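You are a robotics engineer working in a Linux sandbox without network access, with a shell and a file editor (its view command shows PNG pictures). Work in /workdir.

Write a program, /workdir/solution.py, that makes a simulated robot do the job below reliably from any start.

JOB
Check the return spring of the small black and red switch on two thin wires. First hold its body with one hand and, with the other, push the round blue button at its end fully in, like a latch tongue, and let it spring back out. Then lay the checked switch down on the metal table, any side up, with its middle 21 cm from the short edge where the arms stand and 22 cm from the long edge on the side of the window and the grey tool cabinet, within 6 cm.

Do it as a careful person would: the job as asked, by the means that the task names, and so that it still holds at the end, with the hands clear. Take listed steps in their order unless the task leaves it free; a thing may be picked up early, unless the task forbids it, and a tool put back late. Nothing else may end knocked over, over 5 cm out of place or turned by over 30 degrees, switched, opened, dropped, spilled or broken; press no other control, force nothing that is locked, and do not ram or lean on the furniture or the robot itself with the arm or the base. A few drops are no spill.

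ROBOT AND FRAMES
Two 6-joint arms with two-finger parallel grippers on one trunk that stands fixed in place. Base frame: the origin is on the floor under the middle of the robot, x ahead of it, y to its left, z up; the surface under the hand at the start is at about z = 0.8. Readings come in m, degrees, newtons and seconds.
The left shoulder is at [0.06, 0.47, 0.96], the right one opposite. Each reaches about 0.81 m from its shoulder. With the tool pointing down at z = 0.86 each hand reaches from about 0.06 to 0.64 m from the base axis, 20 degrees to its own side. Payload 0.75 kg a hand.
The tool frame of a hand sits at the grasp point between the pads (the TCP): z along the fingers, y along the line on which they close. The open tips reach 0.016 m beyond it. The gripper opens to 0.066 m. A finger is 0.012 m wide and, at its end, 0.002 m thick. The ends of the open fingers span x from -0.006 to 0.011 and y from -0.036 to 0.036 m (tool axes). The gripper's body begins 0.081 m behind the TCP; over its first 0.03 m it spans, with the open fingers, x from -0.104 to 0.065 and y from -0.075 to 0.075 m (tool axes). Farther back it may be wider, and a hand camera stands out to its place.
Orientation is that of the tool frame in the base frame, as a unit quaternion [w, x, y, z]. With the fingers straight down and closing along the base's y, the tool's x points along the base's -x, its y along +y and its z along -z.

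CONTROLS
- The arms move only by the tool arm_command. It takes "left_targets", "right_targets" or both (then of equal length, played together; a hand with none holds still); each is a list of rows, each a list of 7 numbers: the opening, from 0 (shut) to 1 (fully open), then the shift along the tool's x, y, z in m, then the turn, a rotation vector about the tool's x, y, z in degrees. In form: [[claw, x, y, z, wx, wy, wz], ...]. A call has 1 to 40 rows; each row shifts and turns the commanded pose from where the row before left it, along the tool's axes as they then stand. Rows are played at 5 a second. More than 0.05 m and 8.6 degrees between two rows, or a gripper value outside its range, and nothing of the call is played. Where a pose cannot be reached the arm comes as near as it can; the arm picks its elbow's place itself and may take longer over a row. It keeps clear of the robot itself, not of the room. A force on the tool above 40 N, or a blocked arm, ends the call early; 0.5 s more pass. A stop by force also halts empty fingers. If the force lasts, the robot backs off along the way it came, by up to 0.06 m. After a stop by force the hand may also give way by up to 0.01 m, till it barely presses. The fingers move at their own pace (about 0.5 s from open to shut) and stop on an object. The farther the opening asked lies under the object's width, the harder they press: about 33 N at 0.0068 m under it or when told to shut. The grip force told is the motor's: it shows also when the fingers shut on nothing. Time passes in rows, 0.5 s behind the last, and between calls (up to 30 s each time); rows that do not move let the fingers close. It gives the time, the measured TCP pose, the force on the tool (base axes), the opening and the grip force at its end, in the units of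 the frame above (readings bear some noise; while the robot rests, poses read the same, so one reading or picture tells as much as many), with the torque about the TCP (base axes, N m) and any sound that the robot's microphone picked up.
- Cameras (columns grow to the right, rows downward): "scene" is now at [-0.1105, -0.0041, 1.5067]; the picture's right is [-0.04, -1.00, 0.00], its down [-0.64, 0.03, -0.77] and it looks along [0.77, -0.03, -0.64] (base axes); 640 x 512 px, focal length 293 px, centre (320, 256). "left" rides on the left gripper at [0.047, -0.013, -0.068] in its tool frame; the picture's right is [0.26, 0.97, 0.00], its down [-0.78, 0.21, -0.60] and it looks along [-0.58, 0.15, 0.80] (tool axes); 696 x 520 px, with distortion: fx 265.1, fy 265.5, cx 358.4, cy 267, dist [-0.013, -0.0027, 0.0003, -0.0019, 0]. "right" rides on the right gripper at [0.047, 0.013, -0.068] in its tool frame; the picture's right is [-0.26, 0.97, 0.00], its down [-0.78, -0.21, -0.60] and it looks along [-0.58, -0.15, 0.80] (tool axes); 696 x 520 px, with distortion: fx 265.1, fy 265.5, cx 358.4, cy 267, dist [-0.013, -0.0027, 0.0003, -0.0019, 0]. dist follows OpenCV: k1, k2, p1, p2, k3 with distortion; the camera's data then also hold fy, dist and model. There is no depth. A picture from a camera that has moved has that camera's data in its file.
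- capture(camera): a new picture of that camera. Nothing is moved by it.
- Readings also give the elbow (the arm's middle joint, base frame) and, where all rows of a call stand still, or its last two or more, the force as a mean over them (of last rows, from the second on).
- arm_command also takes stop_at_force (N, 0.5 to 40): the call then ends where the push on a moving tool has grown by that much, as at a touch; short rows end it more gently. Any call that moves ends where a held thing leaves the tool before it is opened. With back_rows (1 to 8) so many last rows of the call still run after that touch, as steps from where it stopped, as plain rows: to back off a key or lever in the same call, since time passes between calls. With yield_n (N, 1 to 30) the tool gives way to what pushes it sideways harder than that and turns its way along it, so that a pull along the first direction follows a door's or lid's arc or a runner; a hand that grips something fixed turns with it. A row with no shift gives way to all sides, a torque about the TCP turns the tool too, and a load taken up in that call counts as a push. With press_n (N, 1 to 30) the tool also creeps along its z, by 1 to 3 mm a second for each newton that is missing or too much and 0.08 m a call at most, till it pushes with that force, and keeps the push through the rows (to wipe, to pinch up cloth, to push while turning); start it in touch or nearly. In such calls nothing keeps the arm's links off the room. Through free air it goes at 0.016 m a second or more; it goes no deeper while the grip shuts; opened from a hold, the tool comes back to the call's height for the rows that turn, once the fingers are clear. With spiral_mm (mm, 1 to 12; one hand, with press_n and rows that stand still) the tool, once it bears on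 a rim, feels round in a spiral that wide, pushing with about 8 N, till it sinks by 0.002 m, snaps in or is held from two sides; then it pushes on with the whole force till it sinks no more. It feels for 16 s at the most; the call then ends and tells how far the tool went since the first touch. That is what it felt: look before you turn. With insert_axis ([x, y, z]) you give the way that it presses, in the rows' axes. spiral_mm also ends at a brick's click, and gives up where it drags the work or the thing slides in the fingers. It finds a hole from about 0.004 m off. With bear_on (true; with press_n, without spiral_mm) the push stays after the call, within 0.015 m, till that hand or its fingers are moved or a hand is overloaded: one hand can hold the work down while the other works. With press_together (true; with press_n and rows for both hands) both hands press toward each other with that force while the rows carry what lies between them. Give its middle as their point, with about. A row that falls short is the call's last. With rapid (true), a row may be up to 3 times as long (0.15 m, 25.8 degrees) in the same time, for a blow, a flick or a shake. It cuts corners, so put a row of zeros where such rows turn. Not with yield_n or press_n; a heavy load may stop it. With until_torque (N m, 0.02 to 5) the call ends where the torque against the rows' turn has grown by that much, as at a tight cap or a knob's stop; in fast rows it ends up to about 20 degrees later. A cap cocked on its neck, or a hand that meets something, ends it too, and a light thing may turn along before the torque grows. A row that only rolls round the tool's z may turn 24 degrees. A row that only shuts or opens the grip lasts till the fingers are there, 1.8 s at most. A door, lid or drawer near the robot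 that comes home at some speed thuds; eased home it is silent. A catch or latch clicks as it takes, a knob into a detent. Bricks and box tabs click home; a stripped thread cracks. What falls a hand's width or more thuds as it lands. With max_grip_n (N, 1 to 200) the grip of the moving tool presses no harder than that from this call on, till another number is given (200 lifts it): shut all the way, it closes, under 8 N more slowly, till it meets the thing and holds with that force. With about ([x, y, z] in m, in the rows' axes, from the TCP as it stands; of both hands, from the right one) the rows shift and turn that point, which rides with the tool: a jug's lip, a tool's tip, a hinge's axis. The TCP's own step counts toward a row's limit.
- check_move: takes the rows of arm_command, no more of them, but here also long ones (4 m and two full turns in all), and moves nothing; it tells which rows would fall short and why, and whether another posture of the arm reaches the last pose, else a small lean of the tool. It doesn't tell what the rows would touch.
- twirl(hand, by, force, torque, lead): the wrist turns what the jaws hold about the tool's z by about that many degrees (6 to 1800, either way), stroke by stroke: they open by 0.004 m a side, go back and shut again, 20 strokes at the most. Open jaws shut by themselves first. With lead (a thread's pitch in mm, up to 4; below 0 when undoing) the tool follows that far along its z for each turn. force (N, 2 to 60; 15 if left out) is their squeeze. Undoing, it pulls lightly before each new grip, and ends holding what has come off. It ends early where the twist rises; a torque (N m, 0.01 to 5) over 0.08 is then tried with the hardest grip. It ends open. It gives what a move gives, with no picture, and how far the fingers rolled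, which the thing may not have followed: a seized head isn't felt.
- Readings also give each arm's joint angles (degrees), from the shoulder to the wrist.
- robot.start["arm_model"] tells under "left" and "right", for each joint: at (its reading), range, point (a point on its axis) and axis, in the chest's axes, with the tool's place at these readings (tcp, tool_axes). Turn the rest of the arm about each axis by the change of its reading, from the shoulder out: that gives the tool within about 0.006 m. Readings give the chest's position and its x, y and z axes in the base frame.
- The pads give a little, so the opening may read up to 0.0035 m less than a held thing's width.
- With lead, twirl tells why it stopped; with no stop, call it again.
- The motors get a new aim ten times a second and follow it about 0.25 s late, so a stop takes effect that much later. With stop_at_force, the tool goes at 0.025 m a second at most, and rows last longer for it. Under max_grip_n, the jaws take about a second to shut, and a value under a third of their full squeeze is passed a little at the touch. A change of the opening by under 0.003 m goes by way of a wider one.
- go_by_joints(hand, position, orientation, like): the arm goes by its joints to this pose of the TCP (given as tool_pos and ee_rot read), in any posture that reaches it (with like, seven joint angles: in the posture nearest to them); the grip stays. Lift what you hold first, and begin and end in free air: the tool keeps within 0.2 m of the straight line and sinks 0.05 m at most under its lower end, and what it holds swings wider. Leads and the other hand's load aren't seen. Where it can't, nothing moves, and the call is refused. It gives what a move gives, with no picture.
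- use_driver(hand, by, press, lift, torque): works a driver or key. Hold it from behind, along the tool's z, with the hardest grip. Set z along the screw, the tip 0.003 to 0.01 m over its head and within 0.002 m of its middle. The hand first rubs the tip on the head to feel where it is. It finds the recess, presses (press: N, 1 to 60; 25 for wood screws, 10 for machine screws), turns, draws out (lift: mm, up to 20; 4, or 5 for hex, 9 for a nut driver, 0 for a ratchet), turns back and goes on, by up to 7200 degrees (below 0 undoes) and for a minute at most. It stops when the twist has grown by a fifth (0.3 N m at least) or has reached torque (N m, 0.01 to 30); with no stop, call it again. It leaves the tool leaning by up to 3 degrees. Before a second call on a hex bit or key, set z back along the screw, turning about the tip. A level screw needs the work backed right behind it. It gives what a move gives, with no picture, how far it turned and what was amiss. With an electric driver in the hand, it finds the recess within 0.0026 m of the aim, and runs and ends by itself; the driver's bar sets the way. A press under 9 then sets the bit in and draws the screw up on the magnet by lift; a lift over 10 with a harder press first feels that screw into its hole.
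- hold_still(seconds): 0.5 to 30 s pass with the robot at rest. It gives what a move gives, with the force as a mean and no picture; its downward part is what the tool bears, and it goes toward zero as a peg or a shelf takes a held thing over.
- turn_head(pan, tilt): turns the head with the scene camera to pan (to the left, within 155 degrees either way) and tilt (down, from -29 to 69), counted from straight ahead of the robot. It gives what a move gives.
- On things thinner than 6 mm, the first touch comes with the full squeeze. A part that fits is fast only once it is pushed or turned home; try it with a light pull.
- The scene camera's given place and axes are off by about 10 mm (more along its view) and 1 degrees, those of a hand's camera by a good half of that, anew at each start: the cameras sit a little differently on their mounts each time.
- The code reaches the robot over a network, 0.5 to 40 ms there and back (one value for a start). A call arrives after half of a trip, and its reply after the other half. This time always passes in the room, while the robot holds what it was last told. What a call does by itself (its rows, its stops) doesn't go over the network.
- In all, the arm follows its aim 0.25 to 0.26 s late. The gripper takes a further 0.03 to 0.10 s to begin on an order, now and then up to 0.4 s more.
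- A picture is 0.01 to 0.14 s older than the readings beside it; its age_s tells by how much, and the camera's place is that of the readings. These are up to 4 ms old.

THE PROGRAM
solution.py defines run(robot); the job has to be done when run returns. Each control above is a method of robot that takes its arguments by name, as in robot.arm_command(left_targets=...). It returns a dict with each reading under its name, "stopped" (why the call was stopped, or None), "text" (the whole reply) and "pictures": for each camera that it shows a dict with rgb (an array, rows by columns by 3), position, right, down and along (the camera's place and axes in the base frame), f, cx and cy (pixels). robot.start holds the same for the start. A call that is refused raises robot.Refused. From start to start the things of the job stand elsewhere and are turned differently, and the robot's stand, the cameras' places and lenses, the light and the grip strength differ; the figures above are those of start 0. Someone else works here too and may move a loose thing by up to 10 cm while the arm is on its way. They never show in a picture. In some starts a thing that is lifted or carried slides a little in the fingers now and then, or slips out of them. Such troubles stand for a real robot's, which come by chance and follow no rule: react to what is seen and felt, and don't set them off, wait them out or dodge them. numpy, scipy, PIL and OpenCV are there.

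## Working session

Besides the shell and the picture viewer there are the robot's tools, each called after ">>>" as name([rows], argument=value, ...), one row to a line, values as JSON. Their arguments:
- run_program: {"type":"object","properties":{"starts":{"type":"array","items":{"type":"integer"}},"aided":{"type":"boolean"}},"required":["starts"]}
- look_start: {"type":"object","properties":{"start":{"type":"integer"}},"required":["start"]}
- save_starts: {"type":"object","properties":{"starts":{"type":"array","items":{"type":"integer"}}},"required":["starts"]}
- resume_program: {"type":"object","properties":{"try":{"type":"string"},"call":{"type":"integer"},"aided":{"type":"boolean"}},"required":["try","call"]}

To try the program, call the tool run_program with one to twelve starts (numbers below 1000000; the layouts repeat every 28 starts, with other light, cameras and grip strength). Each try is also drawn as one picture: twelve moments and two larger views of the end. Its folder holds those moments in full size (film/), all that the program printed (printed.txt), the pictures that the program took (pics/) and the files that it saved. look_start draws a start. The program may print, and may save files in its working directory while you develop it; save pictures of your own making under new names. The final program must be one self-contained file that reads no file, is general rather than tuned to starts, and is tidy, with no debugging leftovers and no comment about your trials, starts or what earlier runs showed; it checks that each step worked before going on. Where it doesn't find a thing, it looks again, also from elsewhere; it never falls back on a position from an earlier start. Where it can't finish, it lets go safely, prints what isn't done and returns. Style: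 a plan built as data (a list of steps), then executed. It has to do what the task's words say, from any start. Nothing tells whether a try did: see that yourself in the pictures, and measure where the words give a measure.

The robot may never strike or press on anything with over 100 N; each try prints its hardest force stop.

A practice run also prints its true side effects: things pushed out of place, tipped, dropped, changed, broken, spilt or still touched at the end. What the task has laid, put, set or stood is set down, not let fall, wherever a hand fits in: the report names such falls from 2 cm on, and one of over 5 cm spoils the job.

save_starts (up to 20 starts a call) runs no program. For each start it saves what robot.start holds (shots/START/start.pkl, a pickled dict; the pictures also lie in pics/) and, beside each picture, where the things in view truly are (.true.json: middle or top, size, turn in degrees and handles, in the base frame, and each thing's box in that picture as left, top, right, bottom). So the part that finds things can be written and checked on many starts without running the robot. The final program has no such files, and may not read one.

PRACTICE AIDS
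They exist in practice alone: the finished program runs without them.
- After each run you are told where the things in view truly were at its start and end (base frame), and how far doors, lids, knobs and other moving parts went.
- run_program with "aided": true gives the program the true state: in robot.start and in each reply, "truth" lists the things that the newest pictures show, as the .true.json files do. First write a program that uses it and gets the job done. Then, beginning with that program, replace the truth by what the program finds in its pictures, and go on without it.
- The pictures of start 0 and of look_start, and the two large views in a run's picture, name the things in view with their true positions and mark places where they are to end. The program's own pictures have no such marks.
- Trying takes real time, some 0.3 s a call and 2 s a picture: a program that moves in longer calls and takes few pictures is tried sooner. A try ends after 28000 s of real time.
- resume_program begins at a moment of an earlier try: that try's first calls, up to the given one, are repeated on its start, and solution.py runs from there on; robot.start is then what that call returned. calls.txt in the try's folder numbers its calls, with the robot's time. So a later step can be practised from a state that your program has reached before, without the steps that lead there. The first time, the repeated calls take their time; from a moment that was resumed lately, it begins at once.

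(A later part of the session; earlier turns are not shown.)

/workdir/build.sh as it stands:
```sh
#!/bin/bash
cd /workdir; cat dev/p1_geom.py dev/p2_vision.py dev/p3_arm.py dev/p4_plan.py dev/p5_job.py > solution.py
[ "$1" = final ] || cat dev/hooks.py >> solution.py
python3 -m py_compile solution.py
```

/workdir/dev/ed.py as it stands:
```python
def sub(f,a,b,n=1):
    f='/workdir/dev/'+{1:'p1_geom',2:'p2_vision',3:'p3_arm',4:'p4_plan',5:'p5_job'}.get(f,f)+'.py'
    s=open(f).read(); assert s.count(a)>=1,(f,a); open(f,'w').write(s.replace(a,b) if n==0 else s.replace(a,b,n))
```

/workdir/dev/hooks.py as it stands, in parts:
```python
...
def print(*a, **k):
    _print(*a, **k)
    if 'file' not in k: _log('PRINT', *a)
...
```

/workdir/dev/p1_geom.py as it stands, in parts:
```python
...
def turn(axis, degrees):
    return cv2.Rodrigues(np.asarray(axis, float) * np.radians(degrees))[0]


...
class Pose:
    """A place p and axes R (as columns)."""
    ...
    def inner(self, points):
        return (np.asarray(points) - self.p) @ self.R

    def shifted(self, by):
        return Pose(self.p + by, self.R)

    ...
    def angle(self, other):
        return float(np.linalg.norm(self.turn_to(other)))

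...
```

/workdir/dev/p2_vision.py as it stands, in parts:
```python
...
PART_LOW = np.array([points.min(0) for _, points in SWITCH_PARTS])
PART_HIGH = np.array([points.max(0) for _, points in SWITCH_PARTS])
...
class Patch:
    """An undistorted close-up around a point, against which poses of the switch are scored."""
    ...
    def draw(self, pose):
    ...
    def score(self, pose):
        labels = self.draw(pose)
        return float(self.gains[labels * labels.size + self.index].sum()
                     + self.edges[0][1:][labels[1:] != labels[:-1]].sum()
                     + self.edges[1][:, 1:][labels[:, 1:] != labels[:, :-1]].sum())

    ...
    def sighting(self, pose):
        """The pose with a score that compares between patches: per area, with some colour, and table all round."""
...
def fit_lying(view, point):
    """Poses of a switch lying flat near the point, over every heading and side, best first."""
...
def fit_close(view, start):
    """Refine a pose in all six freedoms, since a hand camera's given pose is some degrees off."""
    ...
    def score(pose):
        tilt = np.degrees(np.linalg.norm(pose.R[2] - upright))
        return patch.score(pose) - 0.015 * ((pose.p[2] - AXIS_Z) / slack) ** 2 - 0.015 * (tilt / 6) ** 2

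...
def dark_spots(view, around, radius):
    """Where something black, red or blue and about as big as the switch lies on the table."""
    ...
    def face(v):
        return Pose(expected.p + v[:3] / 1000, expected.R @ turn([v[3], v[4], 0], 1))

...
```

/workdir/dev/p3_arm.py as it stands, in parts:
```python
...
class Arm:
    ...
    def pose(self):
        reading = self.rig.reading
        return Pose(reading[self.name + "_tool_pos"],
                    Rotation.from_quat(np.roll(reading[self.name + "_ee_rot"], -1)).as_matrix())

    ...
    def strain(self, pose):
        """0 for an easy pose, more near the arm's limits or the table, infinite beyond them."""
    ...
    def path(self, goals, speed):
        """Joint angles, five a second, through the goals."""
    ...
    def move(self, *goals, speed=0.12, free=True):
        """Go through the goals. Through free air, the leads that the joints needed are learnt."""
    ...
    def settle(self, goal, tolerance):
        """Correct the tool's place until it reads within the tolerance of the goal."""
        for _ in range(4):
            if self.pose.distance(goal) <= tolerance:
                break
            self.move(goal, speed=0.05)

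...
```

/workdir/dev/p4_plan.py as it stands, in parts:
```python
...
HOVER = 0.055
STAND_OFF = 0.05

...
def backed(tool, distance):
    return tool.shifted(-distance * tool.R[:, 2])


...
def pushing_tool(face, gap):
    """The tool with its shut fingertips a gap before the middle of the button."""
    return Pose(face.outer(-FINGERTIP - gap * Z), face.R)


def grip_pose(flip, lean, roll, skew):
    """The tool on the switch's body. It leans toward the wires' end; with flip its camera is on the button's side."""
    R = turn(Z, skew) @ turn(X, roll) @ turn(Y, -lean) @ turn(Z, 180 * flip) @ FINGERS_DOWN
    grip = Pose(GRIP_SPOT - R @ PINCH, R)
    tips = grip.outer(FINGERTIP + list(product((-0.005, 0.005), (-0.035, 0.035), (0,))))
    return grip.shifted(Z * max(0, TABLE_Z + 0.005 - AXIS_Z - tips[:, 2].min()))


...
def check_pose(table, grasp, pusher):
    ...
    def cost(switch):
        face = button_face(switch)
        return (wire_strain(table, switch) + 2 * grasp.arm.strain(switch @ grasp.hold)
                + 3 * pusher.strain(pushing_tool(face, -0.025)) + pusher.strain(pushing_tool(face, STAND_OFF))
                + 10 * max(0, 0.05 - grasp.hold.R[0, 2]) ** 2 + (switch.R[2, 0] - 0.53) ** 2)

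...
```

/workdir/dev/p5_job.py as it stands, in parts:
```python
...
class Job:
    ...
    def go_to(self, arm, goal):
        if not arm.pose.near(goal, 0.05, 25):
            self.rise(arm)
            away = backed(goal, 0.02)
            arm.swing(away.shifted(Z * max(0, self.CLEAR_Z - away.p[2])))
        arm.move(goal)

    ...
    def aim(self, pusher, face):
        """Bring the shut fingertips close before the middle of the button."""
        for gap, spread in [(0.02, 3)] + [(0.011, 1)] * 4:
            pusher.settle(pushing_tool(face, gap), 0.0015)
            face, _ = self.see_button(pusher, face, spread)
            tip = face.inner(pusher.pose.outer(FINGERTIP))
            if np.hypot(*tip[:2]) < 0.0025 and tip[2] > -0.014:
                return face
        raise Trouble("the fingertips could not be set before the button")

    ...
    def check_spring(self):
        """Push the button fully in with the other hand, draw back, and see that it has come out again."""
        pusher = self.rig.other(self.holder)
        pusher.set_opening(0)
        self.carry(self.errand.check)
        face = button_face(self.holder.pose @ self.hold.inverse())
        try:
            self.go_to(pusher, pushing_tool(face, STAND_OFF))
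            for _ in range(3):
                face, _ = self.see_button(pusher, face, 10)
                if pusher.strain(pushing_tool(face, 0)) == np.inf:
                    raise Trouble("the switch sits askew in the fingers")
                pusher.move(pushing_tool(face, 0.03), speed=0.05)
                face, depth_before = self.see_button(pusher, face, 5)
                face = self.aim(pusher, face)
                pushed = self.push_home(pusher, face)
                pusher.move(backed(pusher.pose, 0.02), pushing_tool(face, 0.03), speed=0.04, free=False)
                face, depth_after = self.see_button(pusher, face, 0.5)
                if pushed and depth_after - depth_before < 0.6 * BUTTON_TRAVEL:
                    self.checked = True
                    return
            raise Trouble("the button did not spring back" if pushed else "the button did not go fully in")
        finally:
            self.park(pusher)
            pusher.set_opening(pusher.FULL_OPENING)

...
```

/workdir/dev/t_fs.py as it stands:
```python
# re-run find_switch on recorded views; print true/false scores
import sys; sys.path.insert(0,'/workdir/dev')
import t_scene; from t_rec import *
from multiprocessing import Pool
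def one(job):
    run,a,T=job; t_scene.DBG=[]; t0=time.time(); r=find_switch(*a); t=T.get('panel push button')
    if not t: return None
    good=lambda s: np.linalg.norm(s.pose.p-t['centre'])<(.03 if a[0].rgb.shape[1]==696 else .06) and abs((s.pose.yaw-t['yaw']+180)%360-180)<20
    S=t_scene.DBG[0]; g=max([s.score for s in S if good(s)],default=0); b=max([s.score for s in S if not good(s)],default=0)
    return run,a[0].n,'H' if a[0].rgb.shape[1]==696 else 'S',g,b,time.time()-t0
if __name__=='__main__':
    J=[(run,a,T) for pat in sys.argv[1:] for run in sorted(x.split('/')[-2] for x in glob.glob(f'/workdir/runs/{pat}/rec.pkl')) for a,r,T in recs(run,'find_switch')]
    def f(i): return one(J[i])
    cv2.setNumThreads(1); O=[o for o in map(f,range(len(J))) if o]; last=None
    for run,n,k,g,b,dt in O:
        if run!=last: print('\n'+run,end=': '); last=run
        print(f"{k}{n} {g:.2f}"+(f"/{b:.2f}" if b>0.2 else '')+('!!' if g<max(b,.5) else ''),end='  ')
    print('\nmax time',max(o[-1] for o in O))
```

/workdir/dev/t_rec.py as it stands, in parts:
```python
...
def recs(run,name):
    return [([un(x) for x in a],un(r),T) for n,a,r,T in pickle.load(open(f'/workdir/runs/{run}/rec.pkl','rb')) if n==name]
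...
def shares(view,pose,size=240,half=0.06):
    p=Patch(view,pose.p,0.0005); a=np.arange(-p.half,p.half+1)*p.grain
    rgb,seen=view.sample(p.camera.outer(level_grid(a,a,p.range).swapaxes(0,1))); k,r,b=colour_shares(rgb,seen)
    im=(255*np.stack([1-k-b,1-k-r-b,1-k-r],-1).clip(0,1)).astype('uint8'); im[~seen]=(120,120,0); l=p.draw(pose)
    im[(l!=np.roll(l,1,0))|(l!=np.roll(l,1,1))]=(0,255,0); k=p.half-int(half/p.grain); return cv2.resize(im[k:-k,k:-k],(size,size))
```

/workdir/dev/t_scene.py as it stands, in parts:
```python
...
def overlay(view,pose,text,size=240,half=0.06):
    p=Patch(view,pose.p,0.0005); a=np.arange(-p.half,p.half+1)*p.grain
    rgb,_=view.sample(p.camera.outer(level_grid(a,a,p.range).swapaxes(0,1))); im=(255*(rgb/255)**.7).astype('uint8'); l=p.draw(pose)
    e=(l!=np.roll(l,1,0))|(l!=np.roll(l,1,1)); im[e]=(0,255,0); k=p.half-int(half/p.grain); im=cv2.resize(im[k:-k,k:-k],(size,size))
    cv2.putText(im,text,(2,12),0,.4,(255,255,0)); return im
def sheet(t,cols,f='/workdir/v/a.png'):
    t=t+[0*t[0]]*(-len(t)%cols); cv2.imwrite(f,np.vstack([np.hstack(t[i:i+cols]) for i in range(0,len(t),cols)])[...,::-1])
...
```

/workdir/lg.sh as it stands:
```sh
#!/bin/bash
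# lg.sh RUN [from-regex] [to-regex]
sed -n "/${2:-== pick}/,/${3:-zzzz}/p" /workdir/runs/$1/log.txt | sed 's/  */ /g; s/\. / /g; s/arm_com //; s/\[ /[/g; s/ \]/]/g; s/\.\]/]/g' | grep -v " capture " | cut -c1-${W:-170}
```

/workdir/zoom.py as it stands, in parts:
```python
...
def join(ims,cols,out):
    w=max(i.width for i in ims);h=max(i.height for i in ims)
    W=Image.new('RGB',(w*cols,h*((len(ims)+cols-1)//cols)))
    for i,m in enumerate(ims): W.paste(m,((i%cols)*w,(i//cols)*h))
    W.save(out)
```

```bash
cd /workdir && python3 - <<'E'
import sys; sys.path.insert(0,'/workdir/dev')
from t_rec import *
R={r[0][0].n:r for r in recs('006_start0','find_switch')}
t=[];u=[]
f=lambda p:(np.round(1000*(p.p-c)),round(p.yaw),round(np.degrees(np.arctan2(p.R[2,1],p.R[2,2]))))
for n in (24,84,109):
    a,r,T=R[n]; v=a[0]; c=np.array(T['panel push button']['centre'])
    for s in dark_spots(*a)[:2]:
        pt=Patch(v,s,.0015); P=[]
        for p in fit_lying(v,s):
            if all(p.angle(o)>25 for o in P): P.append(p)
        print(n,1000*(s-c),[(round(pt.score(p),2),*f(p)) for p in P[:4]])
    b=fit_close(v,Pose(c+[0,.006,-.003],turn(Z,178)));b=fit_close(v,b.pose); pt=Patch(v,b.pose.p,.001); s=pt.sighting(b.pose)
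    print('  true',round(b.score,2),round(s.score,2),f(b.pose),v.camera.p*1000)
    t.append(overlay(v,b.pose,str(n),280));u.append(shares(v,b.pose,280))
sheet(t+u,3)
E
```

```text
24 [ 49.9 -10.1   0. ] [(0.14, array([101., -68.,   0.]), 157, 180), (0.1, array([ 92., -69.,   0.]), 158, -90), (-0.01, array([ 55., -13.,   0.]), -5, 0), (-0.15, array([-16.,  15.,   0.]), 163, 0)]
24 [-46.1   9.9   0. ] [(0.14, array([-20.,  10.,   0.]), 166, 0), (0.06, array([ 6., 62.,  0.]), -143, 0), (0.06, array([-26.,   5.,   0.]), 158, 90), (0.06, array([ 5., 59.,  0.]), -155, 180)]
  true 0.24 0.6 (array([-1.,  3., -5.]), 179, -2) [452.5 -24.3 881. ]
84 [40.6 -6.4  0. ] [(0.03, array([50., -6.,  0.]), 3, 0), (0.01, array([-9., 14.,  0.]), 157, 0), (-0.11, array([-7.,  4.,  0.]), 174, -90), (-0.23, array([33., 15.,  0.]), 89, 0)]
84 [-45.4   9.6   0. ] [(0.17, array([-20.,  11.,   0.]), 166, 0), (0.09, array([-27.,   4.,   0.]), 158, 90), (0.07, array([-6.,  6.,  0.]), 158, -90), (0.03, array([-102.,   33.,    0.]), 31, 0)]
  true 0.33 0.77 (array([-1.,  3., -6.]), 179, -1) [457.  -28.3 888.4]
109 [39.4 -8.8  0. ] [(0.05, array([48., -8.,  0.]), -4, 0), (0.05, array([-16.,  15.,   0.]), 162, 0), (-0.08, array([-9.,  5.,  0.]), 175, -90), (-0.1, array([38., -7.,  0.]), -19, 90)]
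109 [-46.6  13.2   0. ] [(0.2, array([-21.,  12.,   0.]), 166, 0), (0.13, array([-6., 18.,  0.]), 140, 0), (0.11, array([-26.,   7.,   0.]), 155, 90), (0.08, array([-11.,  12.,   0.]), 146, -90)]
  true 0.33 0.8 (array([-1.,  4., -7.]), 179, -2) [449.  -16.9 891.7]
```

View /workdir/v/a.png

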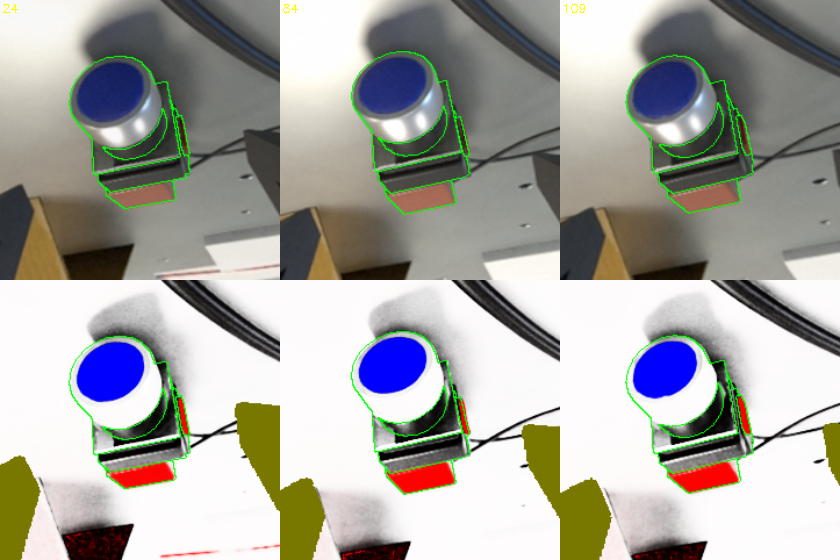

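```bash
cd /workdir && python3 - <<'E'
import sys; sys.path.insert(0,'/workdir/dev')
from ed import sub
sub(2,'''        eye = pose.inner(self.camera.p)
        gaps = np.linalg.norm(eye - np.clip(eye, PART_LOW, PART_HIGH), axis=1)
''','''        eye = np.maximum(pose.inner(self.camera.p), [-0.02, -np.inf, -np.inf])
        gaps = np.abs(eye - np.clip(eye, PART_LOW, PART_HIGH)) @ [1000, 1, 1]
''')
sub(2,'''    def draw(self, pose):
''','''    def draw(self, pose):
        """The switch's colours by pixel. Its parts are stacked along x, and painted from the farthest on."""
''')
E
python3 dev/t_fs.py '006*' '005*'; python3 dev/t_scene.py | sed 's/array//g; s/  */ /g; s/^\([0-9]*\) (([^)]*)[^)]*)/\1/; s/\[[TF].*//' | grep -v '^((' | cut -c1-110
```

```text
006_start0: S21 1.32  H24 1.87  S31 1.35  H34 1.80  S41 1.34  H44 1.89  H51 0.00!!  H55 1.77  H58 1.89  S65 1.33  H68 1.82  H72 1.31  H76 1.90  H80 1.33  H84 1.88  H88 1.25  S93 1.30  H96 1.86  H98 1.66/0.35  S106 1.34  H109 1.77  H113 1.25  H117 1.81  H121 1.18  H125 1.83  H129 1.39  S134 1.33  H137 1.81  S144 1.33  H147 1.83  H151 1.33  H155 1.86  H157 1.65/0.39  H165 0.00!!  H169 1.30  H172 1.94  H176 1.37  H180 1.92  H184 1.19  H188 1.83  H192 1.52  
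006_start1: S21 1.33  H24 1.44  H26 1.29/0.27  S93 1.37  H96 1.35  H98 1.26  S143 1.20  
006_start2: S21 1.32  H24 1.56  H26 1.56  S57 1.59  
005_start11: S21 1.23  H24 1.69  H26 1.69  S69 1.30  
max time 1.799499273300171
0 (0.71, ([104.2, -25.3, 0. ]), 92) 1.3 
1 (1.4, ([30.5, -8.8, 0. ]), 0) 1.2 
2 (1.43, ([53.4, -6.9, -1. ]), 0) 1.2 
3 None 1.2 
4 (0.98, ([-30.1, 25.4, 0. ]), 0) 1.2 
5 (1.16, ([-7.3, -9.5, 0. ]), 1) 1.3 
6 (1.08, ([13.6, 15. , -2. ]), 17) 1.2 
7 (0.53, ([-4.8, 2.1, -1. ]), 3) 1.1 
8 (1.07, ([ 0.4, 1.6, -1. ]), 7) 1.2 
9 (1.13, ([-1.3, -6.1, 0. ]), -1) 1.2 
10 (1.14, ([-22.6, -8.5, 0. ]), -4) 1.2 
11 (1.3, ([-6.4, 8.6, 0. ]), -2) 1.2 
12 (1.13, ([-8.9, 2.2, 0. ]), -1) 1.2 
13 (1.15, ([-0.7, -2.9, 0. ]), -1) 1.2 
14 (1.23, ([-19.6, 9.3, 0. ]), 3) 1.2 
15 (0.95, ([ 3.2, -0.1, 0. ]), 4) 0.8 
16 (0.79, ([-13.9, 3.2, -1. ]), -2) 1.2 
17 (0.85, ([ 26.7, -14.2, 0. ]), -3) 1.2 
002_start0/pics/031_scene.png (1.51, ([38.1, 1.3, 0. ]), 0) 0.3
002_start0/pics/033_right.png (1.87, ([ 1. , 6.5, -6.4]), -2) 0.9
002_start0/pics/035_right.png (1.87, ([ 0.9, 2.7, -6.6]), -3) 0.7
002_start0/pics/039_scene.png None 0.6
002_start0/pics/041_left.png (1.23, ([14.7, 1.6, 6.4]), 4) 1.1
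003_start11/pics/004_scene.png (1.21, ([-7.5, 7.6, 0. ]), -1) 0.3
003_start11/pics/007_left.png (1.77, ([-4.5, 14. , -1.5]), 3) 0.6
003_start11/pics/012_left.png (1.63, ([-2.5, 2.2, 4. ]), 2) 0.6
003_start11/pics/017_left.png (1.6, ([2.4, 7.6, 1.6]), 2) 0.6
003_start11/pics/021_left.png (1.16, ([-0.1, 8.7, -0.3]), 1) 0.6
003_start16/pics/004_scene.png (0.69, ([-18.2, 4. , -1. ]), -8) 0.3
003_start16/pics/008_right.png (1.67, ([-1.1, -0.7, -2. ]), -1) 0.6
003_start16/pics/013_right.png (1.04, ([ 3.9, -15.3, -5.1]), -2) 1.2
003_start17/pics/004_scene.png (0.94, ([ 24.9, -16.8, 0. ]), -6) 0.3
```

View /workdir/v/a.png

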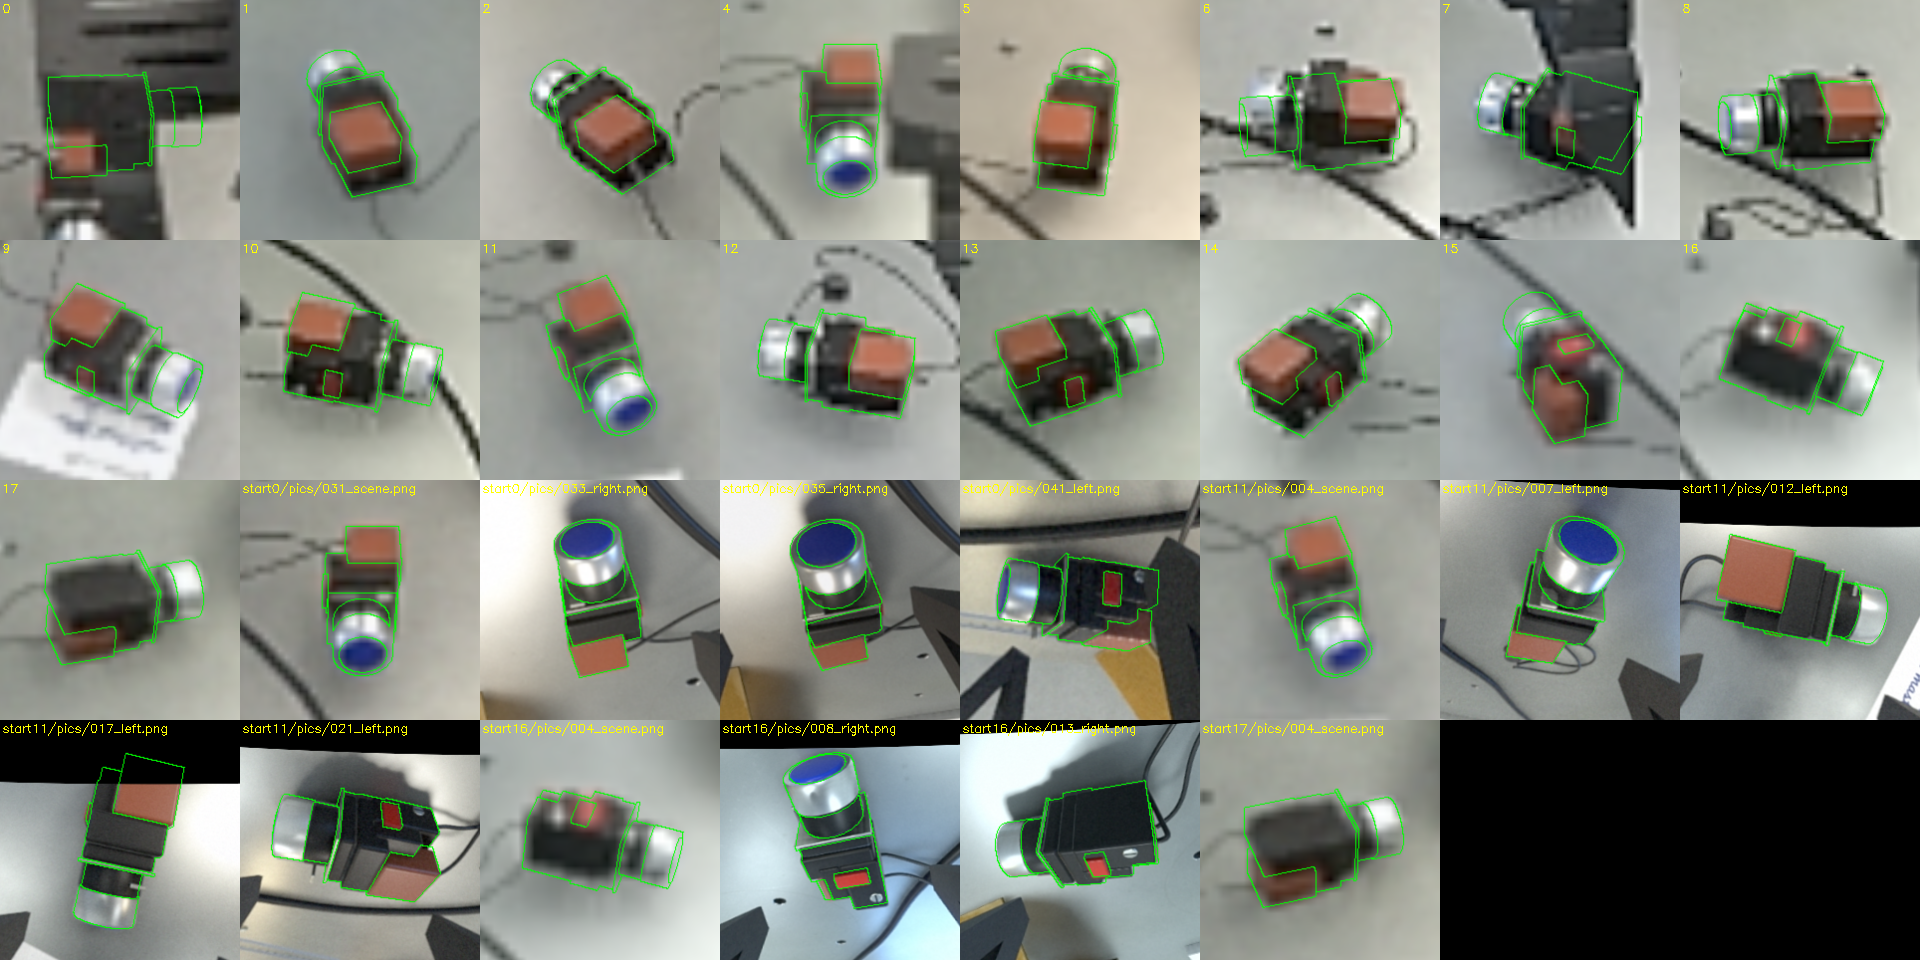

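```bash
cd /workdir && python3 - <<'E'
import sys; sys.path.insert(0,'/workdir/dev')
from ed import sub
sub(4,'''def grip_pose(flip''','''def watching_tool(face, arm):
    """The tool a little above and beside the button, where its shut fingers hide none of it."""
    return pushing_tool(face, STAND_OFF).shifted(face.R @ [-0.025, -0.05 * np.sign(arm.shoulder[1]), 0])


def grip_pose(flip''')
sub(4,"STAND_OFF = 0.05","STAND_OFF = 0.04")
sub(4,"pusher.strain(pushing_tool(face, STAND_OFF))","pusher.strain(watching_tool(face, pusher))")
sub(5,'''            self.go_to(pusher, pushing_tool(face, STAND_OFF))
''','''            self.go_to(pusher, watching_tool(face, pusher))
''')
sub(5,"pusher.move(pushing_tool(face, 0.03), speed=0.05)","pusher.settle(watching_tool(face, pusher), 0.006)")
sub(5,"pusher.move(backed(pusher.pose, 0.02), pushing_tool(face, 0.03), speed=0.04, free=False)","pusher.move(pushing_tool(face, 0.02), watching_tool(face, pusher), speed=0.05, free=False)")
sub(5,"[(0.02, 3)] + [(0.011, 1)] * 4","[(0.025, 1)] + [(0.011, 1)] * 4")
E
./build.sh
cat > st.sh <<'E'
#!/bin/bash
# brief per-run digest
for d in /workdir/runs/$1*; do echo "--- $(basename $d)"; python3 - $d <<'P'
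import sys,re
L=[re.sub(r' +',' ',l.strip()) for l in open(sys.argv[1]+'/log.txt')]
o=[];mx=0
for l in L:
    if '_errand' in l and 'None' not in l: o.append('\n  '+re.sub(r' (check|rest) \[.*','',l[2:]).replace('_errand',''))
    elif 'find_switch' in l: m=re.search(r'find_switch (\S+) \[([^\]]*)\]',l); o.append(f"{m[1]}(z{float(m[2].split()[2])-817:+.0f})" if m else 'NONE')
    elif 'button_depth' in l and abs(float(l.split()[2]))<5: o.append('d'+l.split()[2])
    elif 'find_button None' in l: o.append('BNONE')
    elif 'find_mount None' in l or 'head_error None' in l or 'table None' in l: o.append(l.split()[1]+'NONE')
    elif l=='== push_home': o.append('PUSH')
    elif 'STOP' in l: o.append('STOP@'+l.split()[0]+':'+l.split('STOP')[1][:50])
    elif 'heard' in l: o.append('<'+re.search(r'heard: (\S+)',l)[1]+'@'+l.split()[0]+'>')
    elif l.startswith('PRINT C'): o.append('TROUBLE')
    m=re.search(r' F\[([^\]]*)\]',l)
    if m: mx=max(mx,sum(float(x)**2 for x in m[1].split())**.5)
print(' '.join(o),f'Fmax {mx:.0f}')
P
done
E
chmod +x st.sh
```

```text
(no output)
```

>>> run_program(starts=[0,3,6,15,17], aided=true)

```text
start 0: the program ran to its end; ended at 94 s after 71 calls; force stops 0; side effects: none; picture: runs/007_start0/film.png
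truly, at the start (base frame, m): panel push button middle [0.577, -0.053, 0.817], turned 180.0 degrees; blue button middle [0.541, -0.051, 0.816], slid to -0.0 (shut 0.0, open 0.004); aluminium plate top [0.4, 0.1, 0.8], turned 90.0 degrees; paper slip middle [0.373, 0.072, 0.8], its own corners [[0.407, 0.03, 0.8], [0.4, 0.119, 0.8], [0.34, 0.115, 0.8], [0.347, 0.025, 0.8]], 100% lying open; felt pen cap middle [0.371, 0.223, 0.806], turned 37.0 degrees; slim felt pen middle [0.336, 0.268, 0.806], turned 37.0 degrees; screwdriver middle [0.327, -0.247, 0.808], turned -54.0 degrees; ruler middle [0.5, -0.18, 0.801], turned 180.0 degrees; button wire middle [0.592, 0.016, 0.816]; pendant cable middle [0.521, 0.028, 0.729]; button wire middle [0.615, 0.03, 0.807]
truly, at the end (base frame, m): panel push button middle [0.493, 0.173, 0.818], turned -163.0 degrees; blue button middle [0.458, 0.162, 0.816], slid to -0.0 (shut 0.0, open 0.004); aluminium plate top [0.4, 0.1, 0.8], turned 90.0 degrees; slim felt pen middle [0.336, 0.268, 0.806], turned 37.0 degrees; screwdriver middle [0.327, -0.247, 0.808], turned -54.0 degrees; felt pen cap middle [0.371, 0.223, 0.806], turned 37.0 degrees; ruler middle [0.5, -0.18, 0.801], turned 180.0 degrees
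truly, parts that move: blue button slides from 0 (shut) to 4 (open) mm: -0 at the start, -0 to 4 on the way, -0 at the end
Could not hold the switch's body: the switch slipped out of the fingers.
Done: the button went fully in and sprang back, and the switch lies at its place.

start 3: the program ran to its end; ended at 380 s after 261 calls; force stops 31, the hardest at 40 N; side effects: none; picture: runs/007_start3/film.png
truly, at the start (base frame, m): panel push button middle [0.567, 0.024, 0.817], turned 94.0 degrees; aluminium plate top [0.4, 0.15, 0.8], turned 90.0 degrees; felt pen cap middle [0.371, 0.273, 0.806], turned 37.0 degrees; slim felt pen middle [0.336, 0.318, 0.806], turned 37.0 degrees; screwdriver middle [0.327, -0.197, 0.808], turned -54.0 degrees; paper slip middle [0.373, 0.123, 0.8], its own corners [[0.407, 0.08, 0.8], [0.4, 0.17, 0.8], [0.34, 0.165, 0.8], [0.347, 0.076, 0.8]], 100% lying open; ruler middle [0.5, -0.13, 0.801], turned -180.0 degrees; pendant cable middle [0.518, 0.081, 0.729]
truly, at the end (base frame, m): panel push button middle [0.514, 0.113, 0.819], turned -145.0 degrees; aluminium plate top [0.4, 0.15, 0.8], turned 90.0 degrees; slim felt pen middle [0.336, 0.318, 0.806], turned 37.0 degrees; felt pen cap middle [0.371, 0.273, 0.806], turned 37.0 degrees; screwdriver middle [0.327, -0.197, 0.808], turned -54.0 degrees
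truly, parts that move: blue button slides from 0 (shut) to 4 (open) mm: 2.9 at the start, -0 to 4 on the way, -0 at the end
Could not hold the switch's body: the left arm was stopped: stopped in row 7 (left hand): the force on the tool passed its limit at 40 N (the readings are from after the stop); the commanded pose is now the measured one.
Could not hold the switch's body: the right arm was stopped: stopped in row 9 (right hand): the force on the tool passed its limit at 40 N (the readings are from after the stop); the commanded pose is now the measured one.
Could not lay the switch at its place: the left arm was stopped: stopped in row 4 (left hand): the force on the tool passed its limit at 40 N (the readings are from after the stop); the commanded pose is now the measured one.
Could not lay the switch at its place: the left arm was stopped: stopped in row 6 (left hand): the force on the tool passed its limit at 40 N (the readings are from after the stop); the commanded pose is now the measured one.
Could not lay the switch at its place: the left arm was stopped: stopped in row 6 (left hand): the force on the tool passed its limit at 40 N (the readings are from after the stop); the commanded pose is now the measured one.
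Could not lay the switch at its place: the left arm was stopped: stopped in row 5 (left hand): the force on the tool passed its limit at 40 N (the readings are from after the stop); the commanded pose is now the measured one.
Could not lay the switch at its place: the left arm was stopped: stopped in row 5 (left hand): the force on the tool passed its limit at 40 N (the readings are from after the stop); the commanded pose is now the measured one.
Could not lay the switch at its place: the left arm was stopped: stopped in row 5 (left hand): the force on the tool passed its limit at 40 N (the readings are from after the stop); the commanded pose is now the measured one.
Could not lay the switch at its place: the left arm was stopped: stopped in row 6 (left hand): the force on the tool passed its limit at 40 N (the readings are from after the stop); the commanded pose is now the measured one.
Could not lay the switch at its place: the left arm was stopped: stopped in row 5 (left hand): the force on the tool passed its limit at 40 N (the readings are from after the stop); the commanded pose is now the measured one.
Not done: hold the switch's body; lay the switch at its place; see it lie there with the hands clear.

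start 6: the program ran to its end; ended at 77 s after 59 calls; force stops 0; side effects: none; picture: runs/007_start6/film.png
truly, at the start (base frame, m): panel push button middle [0.614, -0.189, 0.819], turned 72.0 degrees; aluminium plate top [0.4, -0.1, 0.8], turned 90.0 degrees; slim felt pen middle [0.336, 0.068, 0.806], turned 37.0 degrees; felt pen cap middle [0.371, 0.023, 0.806], turned 37.0 degrees; paper slip middle [0.374, -0.127, 0.8], its own corners [[0.407, -0.17, 0.8], [0.4, -0.08, 0.8], [0.34, -0.085, 0.8], [0.347, -0.174, 0.8]], 100% lying open; screwdriver middle [0.327, -0.447, 0.808], turned -54.0 degrees; ruler middle [0.5, -0.38, 0.801], turned -180.0 degrees; button wire middle [0.578, -0.159, 0.813]; button wire middle [0.611, -0.157, 0.807]; pendant cable middle [0.521, -0.171, 0.729]
truly, at the end (base frame, m): panel push button middle [0.492, -0.029, 0.818], turned 94.0 degrees; blue button middle [0.491, 0.007, 0.815], slid to -0.0 (shut 0.0, open 0.004); aluminium plate top [0.4, -0.1, 0.8], turned 90.0 degrees; screwdriver middle [0.327, -0.447, 0.808], turned -54.0 degrees; ruler middle [0.5, -0.38, 0.801], turned -180.0 degrees; paper slip middle [0.374, -0.127, 0.8], its own corners [[0.407, -0.17, 0.8], [0.4, -0.08, 0.8], [0.34, -0.085, 0.8], [0.347, -0.174, 0.8]], 100% lying open
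truly, parts that move: blue button slides from 0 (shut) to 4 (open) mm: -0 at the start, -0 to 4 on the way, -0 at the end
Done: the button went fully in and sprang back, and the switch lies at its place.

start 15: the program ran to its end; ended at 148 s after 102 calls; force stops 2, the hardest at 40 N; side effects: none; picture: runs/007_start15/film.png
truly, at the start (base frame, m): panel push button middle [0.665, 0.075, 0.817], turned 27.0 degrees; aluminium plate top [0.4, 0.0, 0.8], turned 90.0 degrees; screwdriver middle [0.327, -0.347, 0.808], turned -54.0 degrees; paper slip middle [0.373, -0.028, 0.8], its own corners [[0.407, -0.07, 0.8], [0.4, 0.019, 0.8], [0.34, 0.015, 0.8], [0.347, -0.075, 0.8]], 100% lying open; ruler middle [0.5, -0.28, 0.801], turned 180.0 degrees; pendant cable middle [0.52, -0.071, 0.729]; felt pen cap middle [0.371, 0.123, 0.806], turned 37.0 degrees; slim felt pen middle [0.336, 0.168, 0.806], turned 37.0 degrees; folded cardboard strip middle [0.759, -0.291, 0.852], turned 93.0 degrees
truly, at the end (base frame, m): panel push button middle [0.496, 0.064, 0.819], turned -73.0 degrees; aluminium plate top [0.4, 0.0, 0.8], turned 90.0 degrees; screwdriver middle [0.327, -0.347, 0.808], turned -54.0 degrees; ruler middle [0.5, -0.28, 0.801], turned 180.0 degrees; slim felt pen middle [0.336, 0.168, 0.806], turned 37.0 degrees
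truly, parts that move: emergency stop button slides from 0 (shut) to 5 (open) mm: 0 at the start, 0 to 0 on the way, 0 at the end; pendant minus key slides from 0 (shut) to 2 (open) mm: -0 at the start, -0 to -0 on the way, -0 at the end; pendant run key slides from 0 (shut) to 2 (open) mm: -0 at the start, -0 to -0 on the way, -0 at the end; blue button slides from 0 (shut) to 4 (open) mm: 3.2 at the start, -0 to 4 on the way, -0 at the end
Could not push the blue button in and let it spring back: the switch sits askew in the fingers.
Done: the button went fully in and sprang back, and the switch lies at its place.

start 17: the program ran to its end; ended at 137 s after 103 calls; force stops 0; side effects: none; picture: runs/007_start17/film.png
truly, at the start (base frame, m): panel push button middle [0.636, -0.013, 0.817], turned -67.0 degrees; aluminium plate top [0.4, 0.15, 0.8], turned 90.0 degrees; screwdriver middle [0.327, -0.197, 0.808], turned -54.0 degrees; paper slip middle [0.373, 0.122, 0.8], its own corners [[0.407, 0.08, 0.8], [0.4, 0.169, 0.8], [0.34, 0.165, 0.8], [0.347, 0.075, 0.8]], 100% lying open; felt pen cap middle [0.371, 0.273, 0.806], turned 37.0 degrees; ruler middle [0.5, -0.13, 0.801], turned 180.0 degrees; slim felt pen middle [0.336, 0.318, 0.806], turned 37.0 degrees; button wire middle [0.588, 0.096, 0.813]; button wire middle [0.597, 0.088, 0.817]; pendant cable middle [0.519, 0.079, 0.729]
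truly, at the end (base frame, m): panel push button middle [0.491, 0.23, 0.817], turned -169.0 degrees; blue button middle [0.456, 0.222, 0.817], slid to -0.0 (shut 0.0, open 0.004); aluminium plate top [0.4, 0.15, 0.8], turned 90.0 degrees; slim felt pen middle [0.336, 0.318, 0.806], turned 37.0 degrees; felt pen cap middle [0.371, 0.273, 0.806], turned 37.0 degrees; screwdriver middle [0.327, -0.197, 0.808], turned -54.0 degrees
truly, parts that move: blue button slides from 0 (shut) to 4 (open) mm: -0 at the start, -0 to 4 on the way, -0 at the end
Could not push the blue button in and let it spring back: the blue button was not found.
Done: the button went fully in and sprang back, and the switch lies at its place.
```

```bash
cd /workdir && ./st.sh 007
```

```text
--- 007_start0
1.30(z+0) 
  fetch right flip1 lean -40 roll 0 skew -0 cost 0.4 d 0.574 j7 68>22 1.80(z-6) 1.67(z-4) TROUBLE STOP@32: stopped in row 2 (right hand): the held thing lef 1.24(z+0) 
  check left flip1 lean -0 roll 5 skew -0 cost 0.1 d 0.566 j7 -66>-110>-61 1.51(z-3) 1.43(z-2) d-0.2 d0.0 PUSH <click@57> d0.3 1.32(z+0) Fmax 37
--- 007_start15
1.03(z+0) 
  fetch left flip0 lean 44 roll -20 skew -20 cost 3.8 d 0.589 j7 -68>57 1.30(z+1) 1.31(z+3) 0.81(z+0) 
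  check left flip0 lean 25 roll 0 skew -0 cost 0.2 d 0.577 j7 -48>88>92 1.35(z+1) 1.18(z+3) <click@46> d0.6 TROUBLE 0.75(z+0) 
  check left flip0 lean 25 roll -5 skew 0 cost 0.3 d 0.571 j7 -60>83>87 1.44(z+1) 1.43(z+2) 1.11(z+4) d-0.1 d0.3 d1.5 PUSH <click@83> <click@86> d0.1 STOP@91: stopped in row 10 (left hand): the force on the t STOP@92: stopped in row 3 (left hand): the force on the to 0.61(z+0) Fmax 36
--- 007_start17
0.88(z+0) 
  fetch left flip0 lean 52 roll 15 skew 10 cost 3.7 d 0.588 j7 45>143 0.93(z+1) 0.91(z+2) 0.86(z+0) 
  check left flip1 lean 5 roll 0 skew -0 cost 0.0 d 0.553 j7 -134>-75>-36 1.24(z-3) 1.47(z-1) BNONE BNONE BNONE TROUBLE 0.75(z+0) 
  check left flip1 lean 5 roll 0 skew -0 cost 0.0 d 0.561 j7 -125>-75>-36 1.24(z-2) 1.49(z-1) BNONE d-0.1 d0.1 PUSH <click@90> d0.6 1.16(z+0) Fmax 32
--- 007_start3
1.23(z+0) 
  fetch left flip1 lean -40 roll -5 skew 10 cost 1.0 d 0.584 j7 59>-100 1.78(z-3) 1.64(z-3) 1.50(z-1) STOP@30: stopped in row 26 (left hand): the force on the t STOP@31: stopped in row 4 (left hand): the force on the to STOP@32: stopped in row 7 (left hand): the force on the to TROUBLE <click@34> 1.13(z+0) 
  fetch right flip0 lean 44 roll -5 skew -10 cost 1.2 d 0.586 j7 -56>39 1.45(z-2) 1.55(z-2) 1.23(z-2) STOP@49: stopped in row 9 (right hand): the force on the t STOP@50: stopped in row 6 (right hand): the force on the t STOP@51: stopped in row 9 (right hand): the force on the t TROUBLE 1.21(z+0) 
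  fetch left flip1 lean -40 roll 0 skew 10 cost 0.8 d 0.581 j7 53>-109 1.81(z-1) 1.77(z-0) 1.76(z+1) STOP@73: stopped in row 29 (left hand): the force on the t 1.53(z+0) 
  check left flip1 lean -0 roll 5 skew -0 cost 0.1 d 0.573 j7 -75>-77>-36 1.60(z-3) 1.61(z-2) 1.71(z-1) d0.0 d0.2 PUSH <click@101> d0.4 STOP@109: stopped in row 11 (left hand): the force on the t STOP@110: stopped in row 3 (left hand): the force on the to STOP@111: stopped in row 4 (left hand): the force on the to TROUBLE 1.54(z+0) 
  place left flip0 lean -4 roll 5 skew 0 cost 0.1 d 0.568 j7 98>153 1.65(z-1) 1.60(z+0) 1.56(z+1) STOP@130: stopped in row 10 (left hand): the force on the t STOP@131: stopped in row 5 (left hand): the force on the to STOP@132: stopped in row 6 (left hand): the force on the to TROUBLE 1.53(z+0) 
  place left flip0 lean -4 roll 5 skew 0 cost 0.1 d 0.570 j7 102>153 1.63(z-1) 1.60(z+0) 1.52(z+1) STOP@150: stopped in row 10 (left hand): the force on the t STOP@151: stopped in row 4 (left hand): the force on the to STOP@152: stopped in row 6 (left hand): the force on the to TROUBLE 1.49(z+0) 
  place left flip0 lean -4 roll 5 skew 0 cost 0.1 d 0.571 j7 102>153 1.63(z-2) 1.62(z-2) 1.55(z+1) STOP@170: stopped in row 10 (left hand): the force on the t STOP@171: stopped in row 4 (left hand): the force on the to STOP@172: stopped in row 5 (left hand): the force on the to TROUBLE 1.50(z+0) 
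  place left flip0 lean -8 roll 5 skew -0 cost 0.1 d 0.570 j7 100>150 1.63(z-2) 1.61(z-1) 1.56(z+0) STOP@190: stopped in row 10 (left hand): the force on the t STOP@191: stopped in row 4 (left hand): the force on the to STOP@192: stopped in row 5 (left hand): the force on the to TROUBLE 1.51(z+0) 
  place left flip0 lean -8 roll 5 skew -0 cost 0.1 d 0.572 j7 95>150 1.60(z-1) 1.56(z-1) 1.42(z+0) STOP@210: stopped in row 9 (left hand): the force on the to STOP@211: stopped in row 4 (left hand): the force on the to STOP@212: stopped in row 5 (left hand): the force on the to TROUBLE 1.52(z+0) 
  place left flip0 lean -8 roll 5 skew -0 cost 0.1 d 0.572 j7 98>150 1.59(z-1) 1.50(z+0) 1.43(z+0) STOP@230: stopped in row 10 (left hand): the force on the t STOP@231: stopped in row 4 (left hand): the force on the to STOP@232: stopped in row 6 (left hand): the force on the to TROUBLE 1.50(z+0) 
  place left flip0 lean -12 roll 5 skew 0 cost 0.2 d 0.574 j7 96>147 1.57(z-1) 1.35(z-1) 1.23(z-0) STOP@251: stopped in row 10 (left hand): the force on the t STOP@252: stopped in row 4 (left hand): the force on the to STOP@253: stopped in row 5 (left hand): the force on the to TROUBLE Fmax 39
--- 007_start6
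1.02(z+0) 
  check right flip1 lean 20 roll 0 skew -0 cost 0.1 d 0.569 j7 126>90>124 1.46(z-5) 1.48(z-4) d0.1 d0.2 d4.1 PUSH <click@45> d-0.1 1.16(z+0) Fmax 30
```

```bash
cd /workdir && ./lg.sh 007_start3 "^ 28 " "^ 36 "; ./lg.sh 007_start3 "^ 48 " "^ 53 "; ./lg.sh 007_start3 "^108 " "^114 "; ./lg.sh 007_start15 "^ 90 " "^ 96 "
```

```text
 # find_switch 1.50 [568.2 22.6 815.6] yaw 94 pitch 1 roll -90 (1.1s)
 29 36.9 left n3 [566.9 21.3 825.5] F[-3 4 3] o35.7 T[569, 22, 820] 98 1 B-0.0
== set_down
== carry
 30 42.5 left n29 [517.8 105.6 853.2] F[-15 21 -5] o35.7 STOP stopped in row 26 (left hand): the force on the tool passed its limit at 40 N (the readings are from after t
 31 43.8 left n5 [511.5 112 845.4] F[-9 13 -2] o35.7 STOP stopped in row 4 (left hand): the force on the tool passed its limit at 40 N (the readings are from after the st
 32 45.6 left n8 [509.2 113.2 847.6] F[0 4 -2] o35.7 STOP stopped in row 7 (left hand): the force on the tool passed its limit at 40 N (the readings are from after the st
PRINT Could not hold the switch's body: the left arm was stopped: stopped in row 7 (left hand): the force on the tool passed its limit at 40 N (the readings are from afte
== let_go
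 33 46.5 right n2 [300 -498 1045.2] F[-3 0 -1] o66.1 T[511, 116, 843] -143 3 B-0.0
== set_down
== carry
 34 52.6 left n28 [566.4 23.7 847.2] F[27 -16 -5] o35.7 heard: click T[568, 24, 841] 88 8 B-0.0
 err [-1.9 2.2 -13.4] 1.8 lead [0.2 -3.8 -0.2 -1.5 -0.6 1.2]
 35 54.5 left n6 [570.3 20.6 825.6] F[9 -6 12] o35.7 T[571, 21, 820] 88 6 B-0.0
 err [2 -0.9 4] 0.8 lead [0.1 -0.1 -0.1 -0.3 -0.2 0.3]
 36 56.0 left n2 [570.4 20.9 826.3] F[-10 6 0] o65.8 T[564, 25, 818] 90 4 B-0.0
 48 71.7 right n3 [572.5 18.8 826.7] F[-3 -4 4] o35.0 T[565, 27, 819] 87 9 B-0.0
== set_down
== carry
 49 74.0 right n16 [543.4 46.1 854.8] F[16 14 2] o35.0 STOP stopped in row 9 (right hand): the force on the tool passed its limit at 40 N (the readings are from after the
 50 75.5 right n11 [521.8 66.1 846.5] F[9 10 0] o35.0 STOP stopped in row 6 (right hand): the force on the tool passed its limit at 40 N (the readings are from after the 
 51 77.7 right n14 [504.4 82.9 844.4] F[0 2 -2] o35.0 STOP stopped in row 9 (right hand): the force on the tool passed its limit at 40 N (the readings are from after the 
PRINT Could not hold the switch's body: the right arm was stopped: stopped in row 9 (right hand): the force on the tool passed its limit at 40 N (the readings are from af
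== let_go
 52 78.6 left n2 [301.4 497.9 1044.8] F[-2 -1 -2] o65.8 T[494, 95, 844] 60 3 B-0.0
== set_down
== carry
 53 82.2 right n15 [553.4 12.9 849.7] F[-7 1 -1] o35.0 T[545, 19, 839] 97 3 B-0.0
108 156.9 right n1 [303 -498.6 1045.2] F[14 -2 3] o66.1 | [520.2 118.3 844] F[8 6 0] o35.0 T[520, 113, 843] -105 30 B-0.0
== set_down
== carry
109 159.4 left n17 [514 172.4 859.5] F[-10 4 -4] o34.7 STOP stopped in row 11 (left hand): the force on the tool passed its limit at 40 N (the readings are from after the
110 160.5 left n8 [514.3 177 857.4] F[-14 5 -3] o34.7 STOP stopped in row 3 (left hand): the force on the tool passed its limit at 40 N (the readings are from after the s
111 161.6 left n14 [512.3 177.3 853.6] F[-4 -0 -3] o34.7 STOP stopped in row 4 (left hand): the force on the tool passed its limit at 40 N (the readings are from after th
PRINT Could not lay the switch at its place: the left arm was stopped: stopped in row 4 (left hand): the force on the tool passed its limit at 40 N (the readings are from
== let_go
112 162.5 right n2 [302.6 -498.5 1045.3] F[-4 -0 -4] o66.1 T[510, 175, 850] -146 16 B-0.0
== set_down
== carry
113 165.1 left n10 [503.4 114.4 858.1] F[-21 19 -2] o34.7 T[502, 113, 853] -139 1 B-0.0
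 err [1.4 4.9 -1.4] 0.8 lead [-0.6 -1 -1.4 0.2 0.2 -0.2]
114 166.8 left n6 [500.3 114.5 823.9] F[10 -7 15] o34.7 T[498, 113, 819] -140 6 B-0.0
 90 131.7 right n1 [303.4 -497.6 1045.1] F[-2 1 -2] o66.0 | [516.3 -37.3 849.5] F[20 -7 -9] o33.2 T[512, -40, 835] -87 92 B-0.0
== set_down
== carry
 91 134.1 left n10 [509 65.3 848.6] F[11 -8 2] o36.8 STOP stopped in row 10 (left hand): the force on the tool passed its limit at 40 N (the readings are from after the s
 92 135.2 left n4 [508.3 70.8 850.7] F[-10 6 -2] o36.8 STOP stopped in row 3 (left hand): the force on the tool passed its limit at 40 N (the readings are from after the 
 93 137.2 left n7 [502.9 74.8 855.6] F[17 -11 -19] o38.4 T[503, 74, 845] -101 93 B-0.0
 err [12.3 1.7 -5.1] 3.2 lead [-1.1 -4 -0.8 0.1 2.6 1.6]
 94 138.9 left n6 [500.4 70.1 833.2] F[24 -12 12] o37.2 T[500, 71, 824] -104 95 B-0.0
 err [9.8 -3 11.5] 2.8 lead [-1 -0.1 1 0.6 0.6 1.3]
 95 140.0 left n3 [500.6 70.3 830.8] F[25 -13 13] o37.2 T[501, 71, 822] -105 96 B-0.0
 96 141.1 left n3 [501.2 69.7 828.6] F[18 -8 14] o36.8 T[501, 71, 821] -106 96 B-0.0
```

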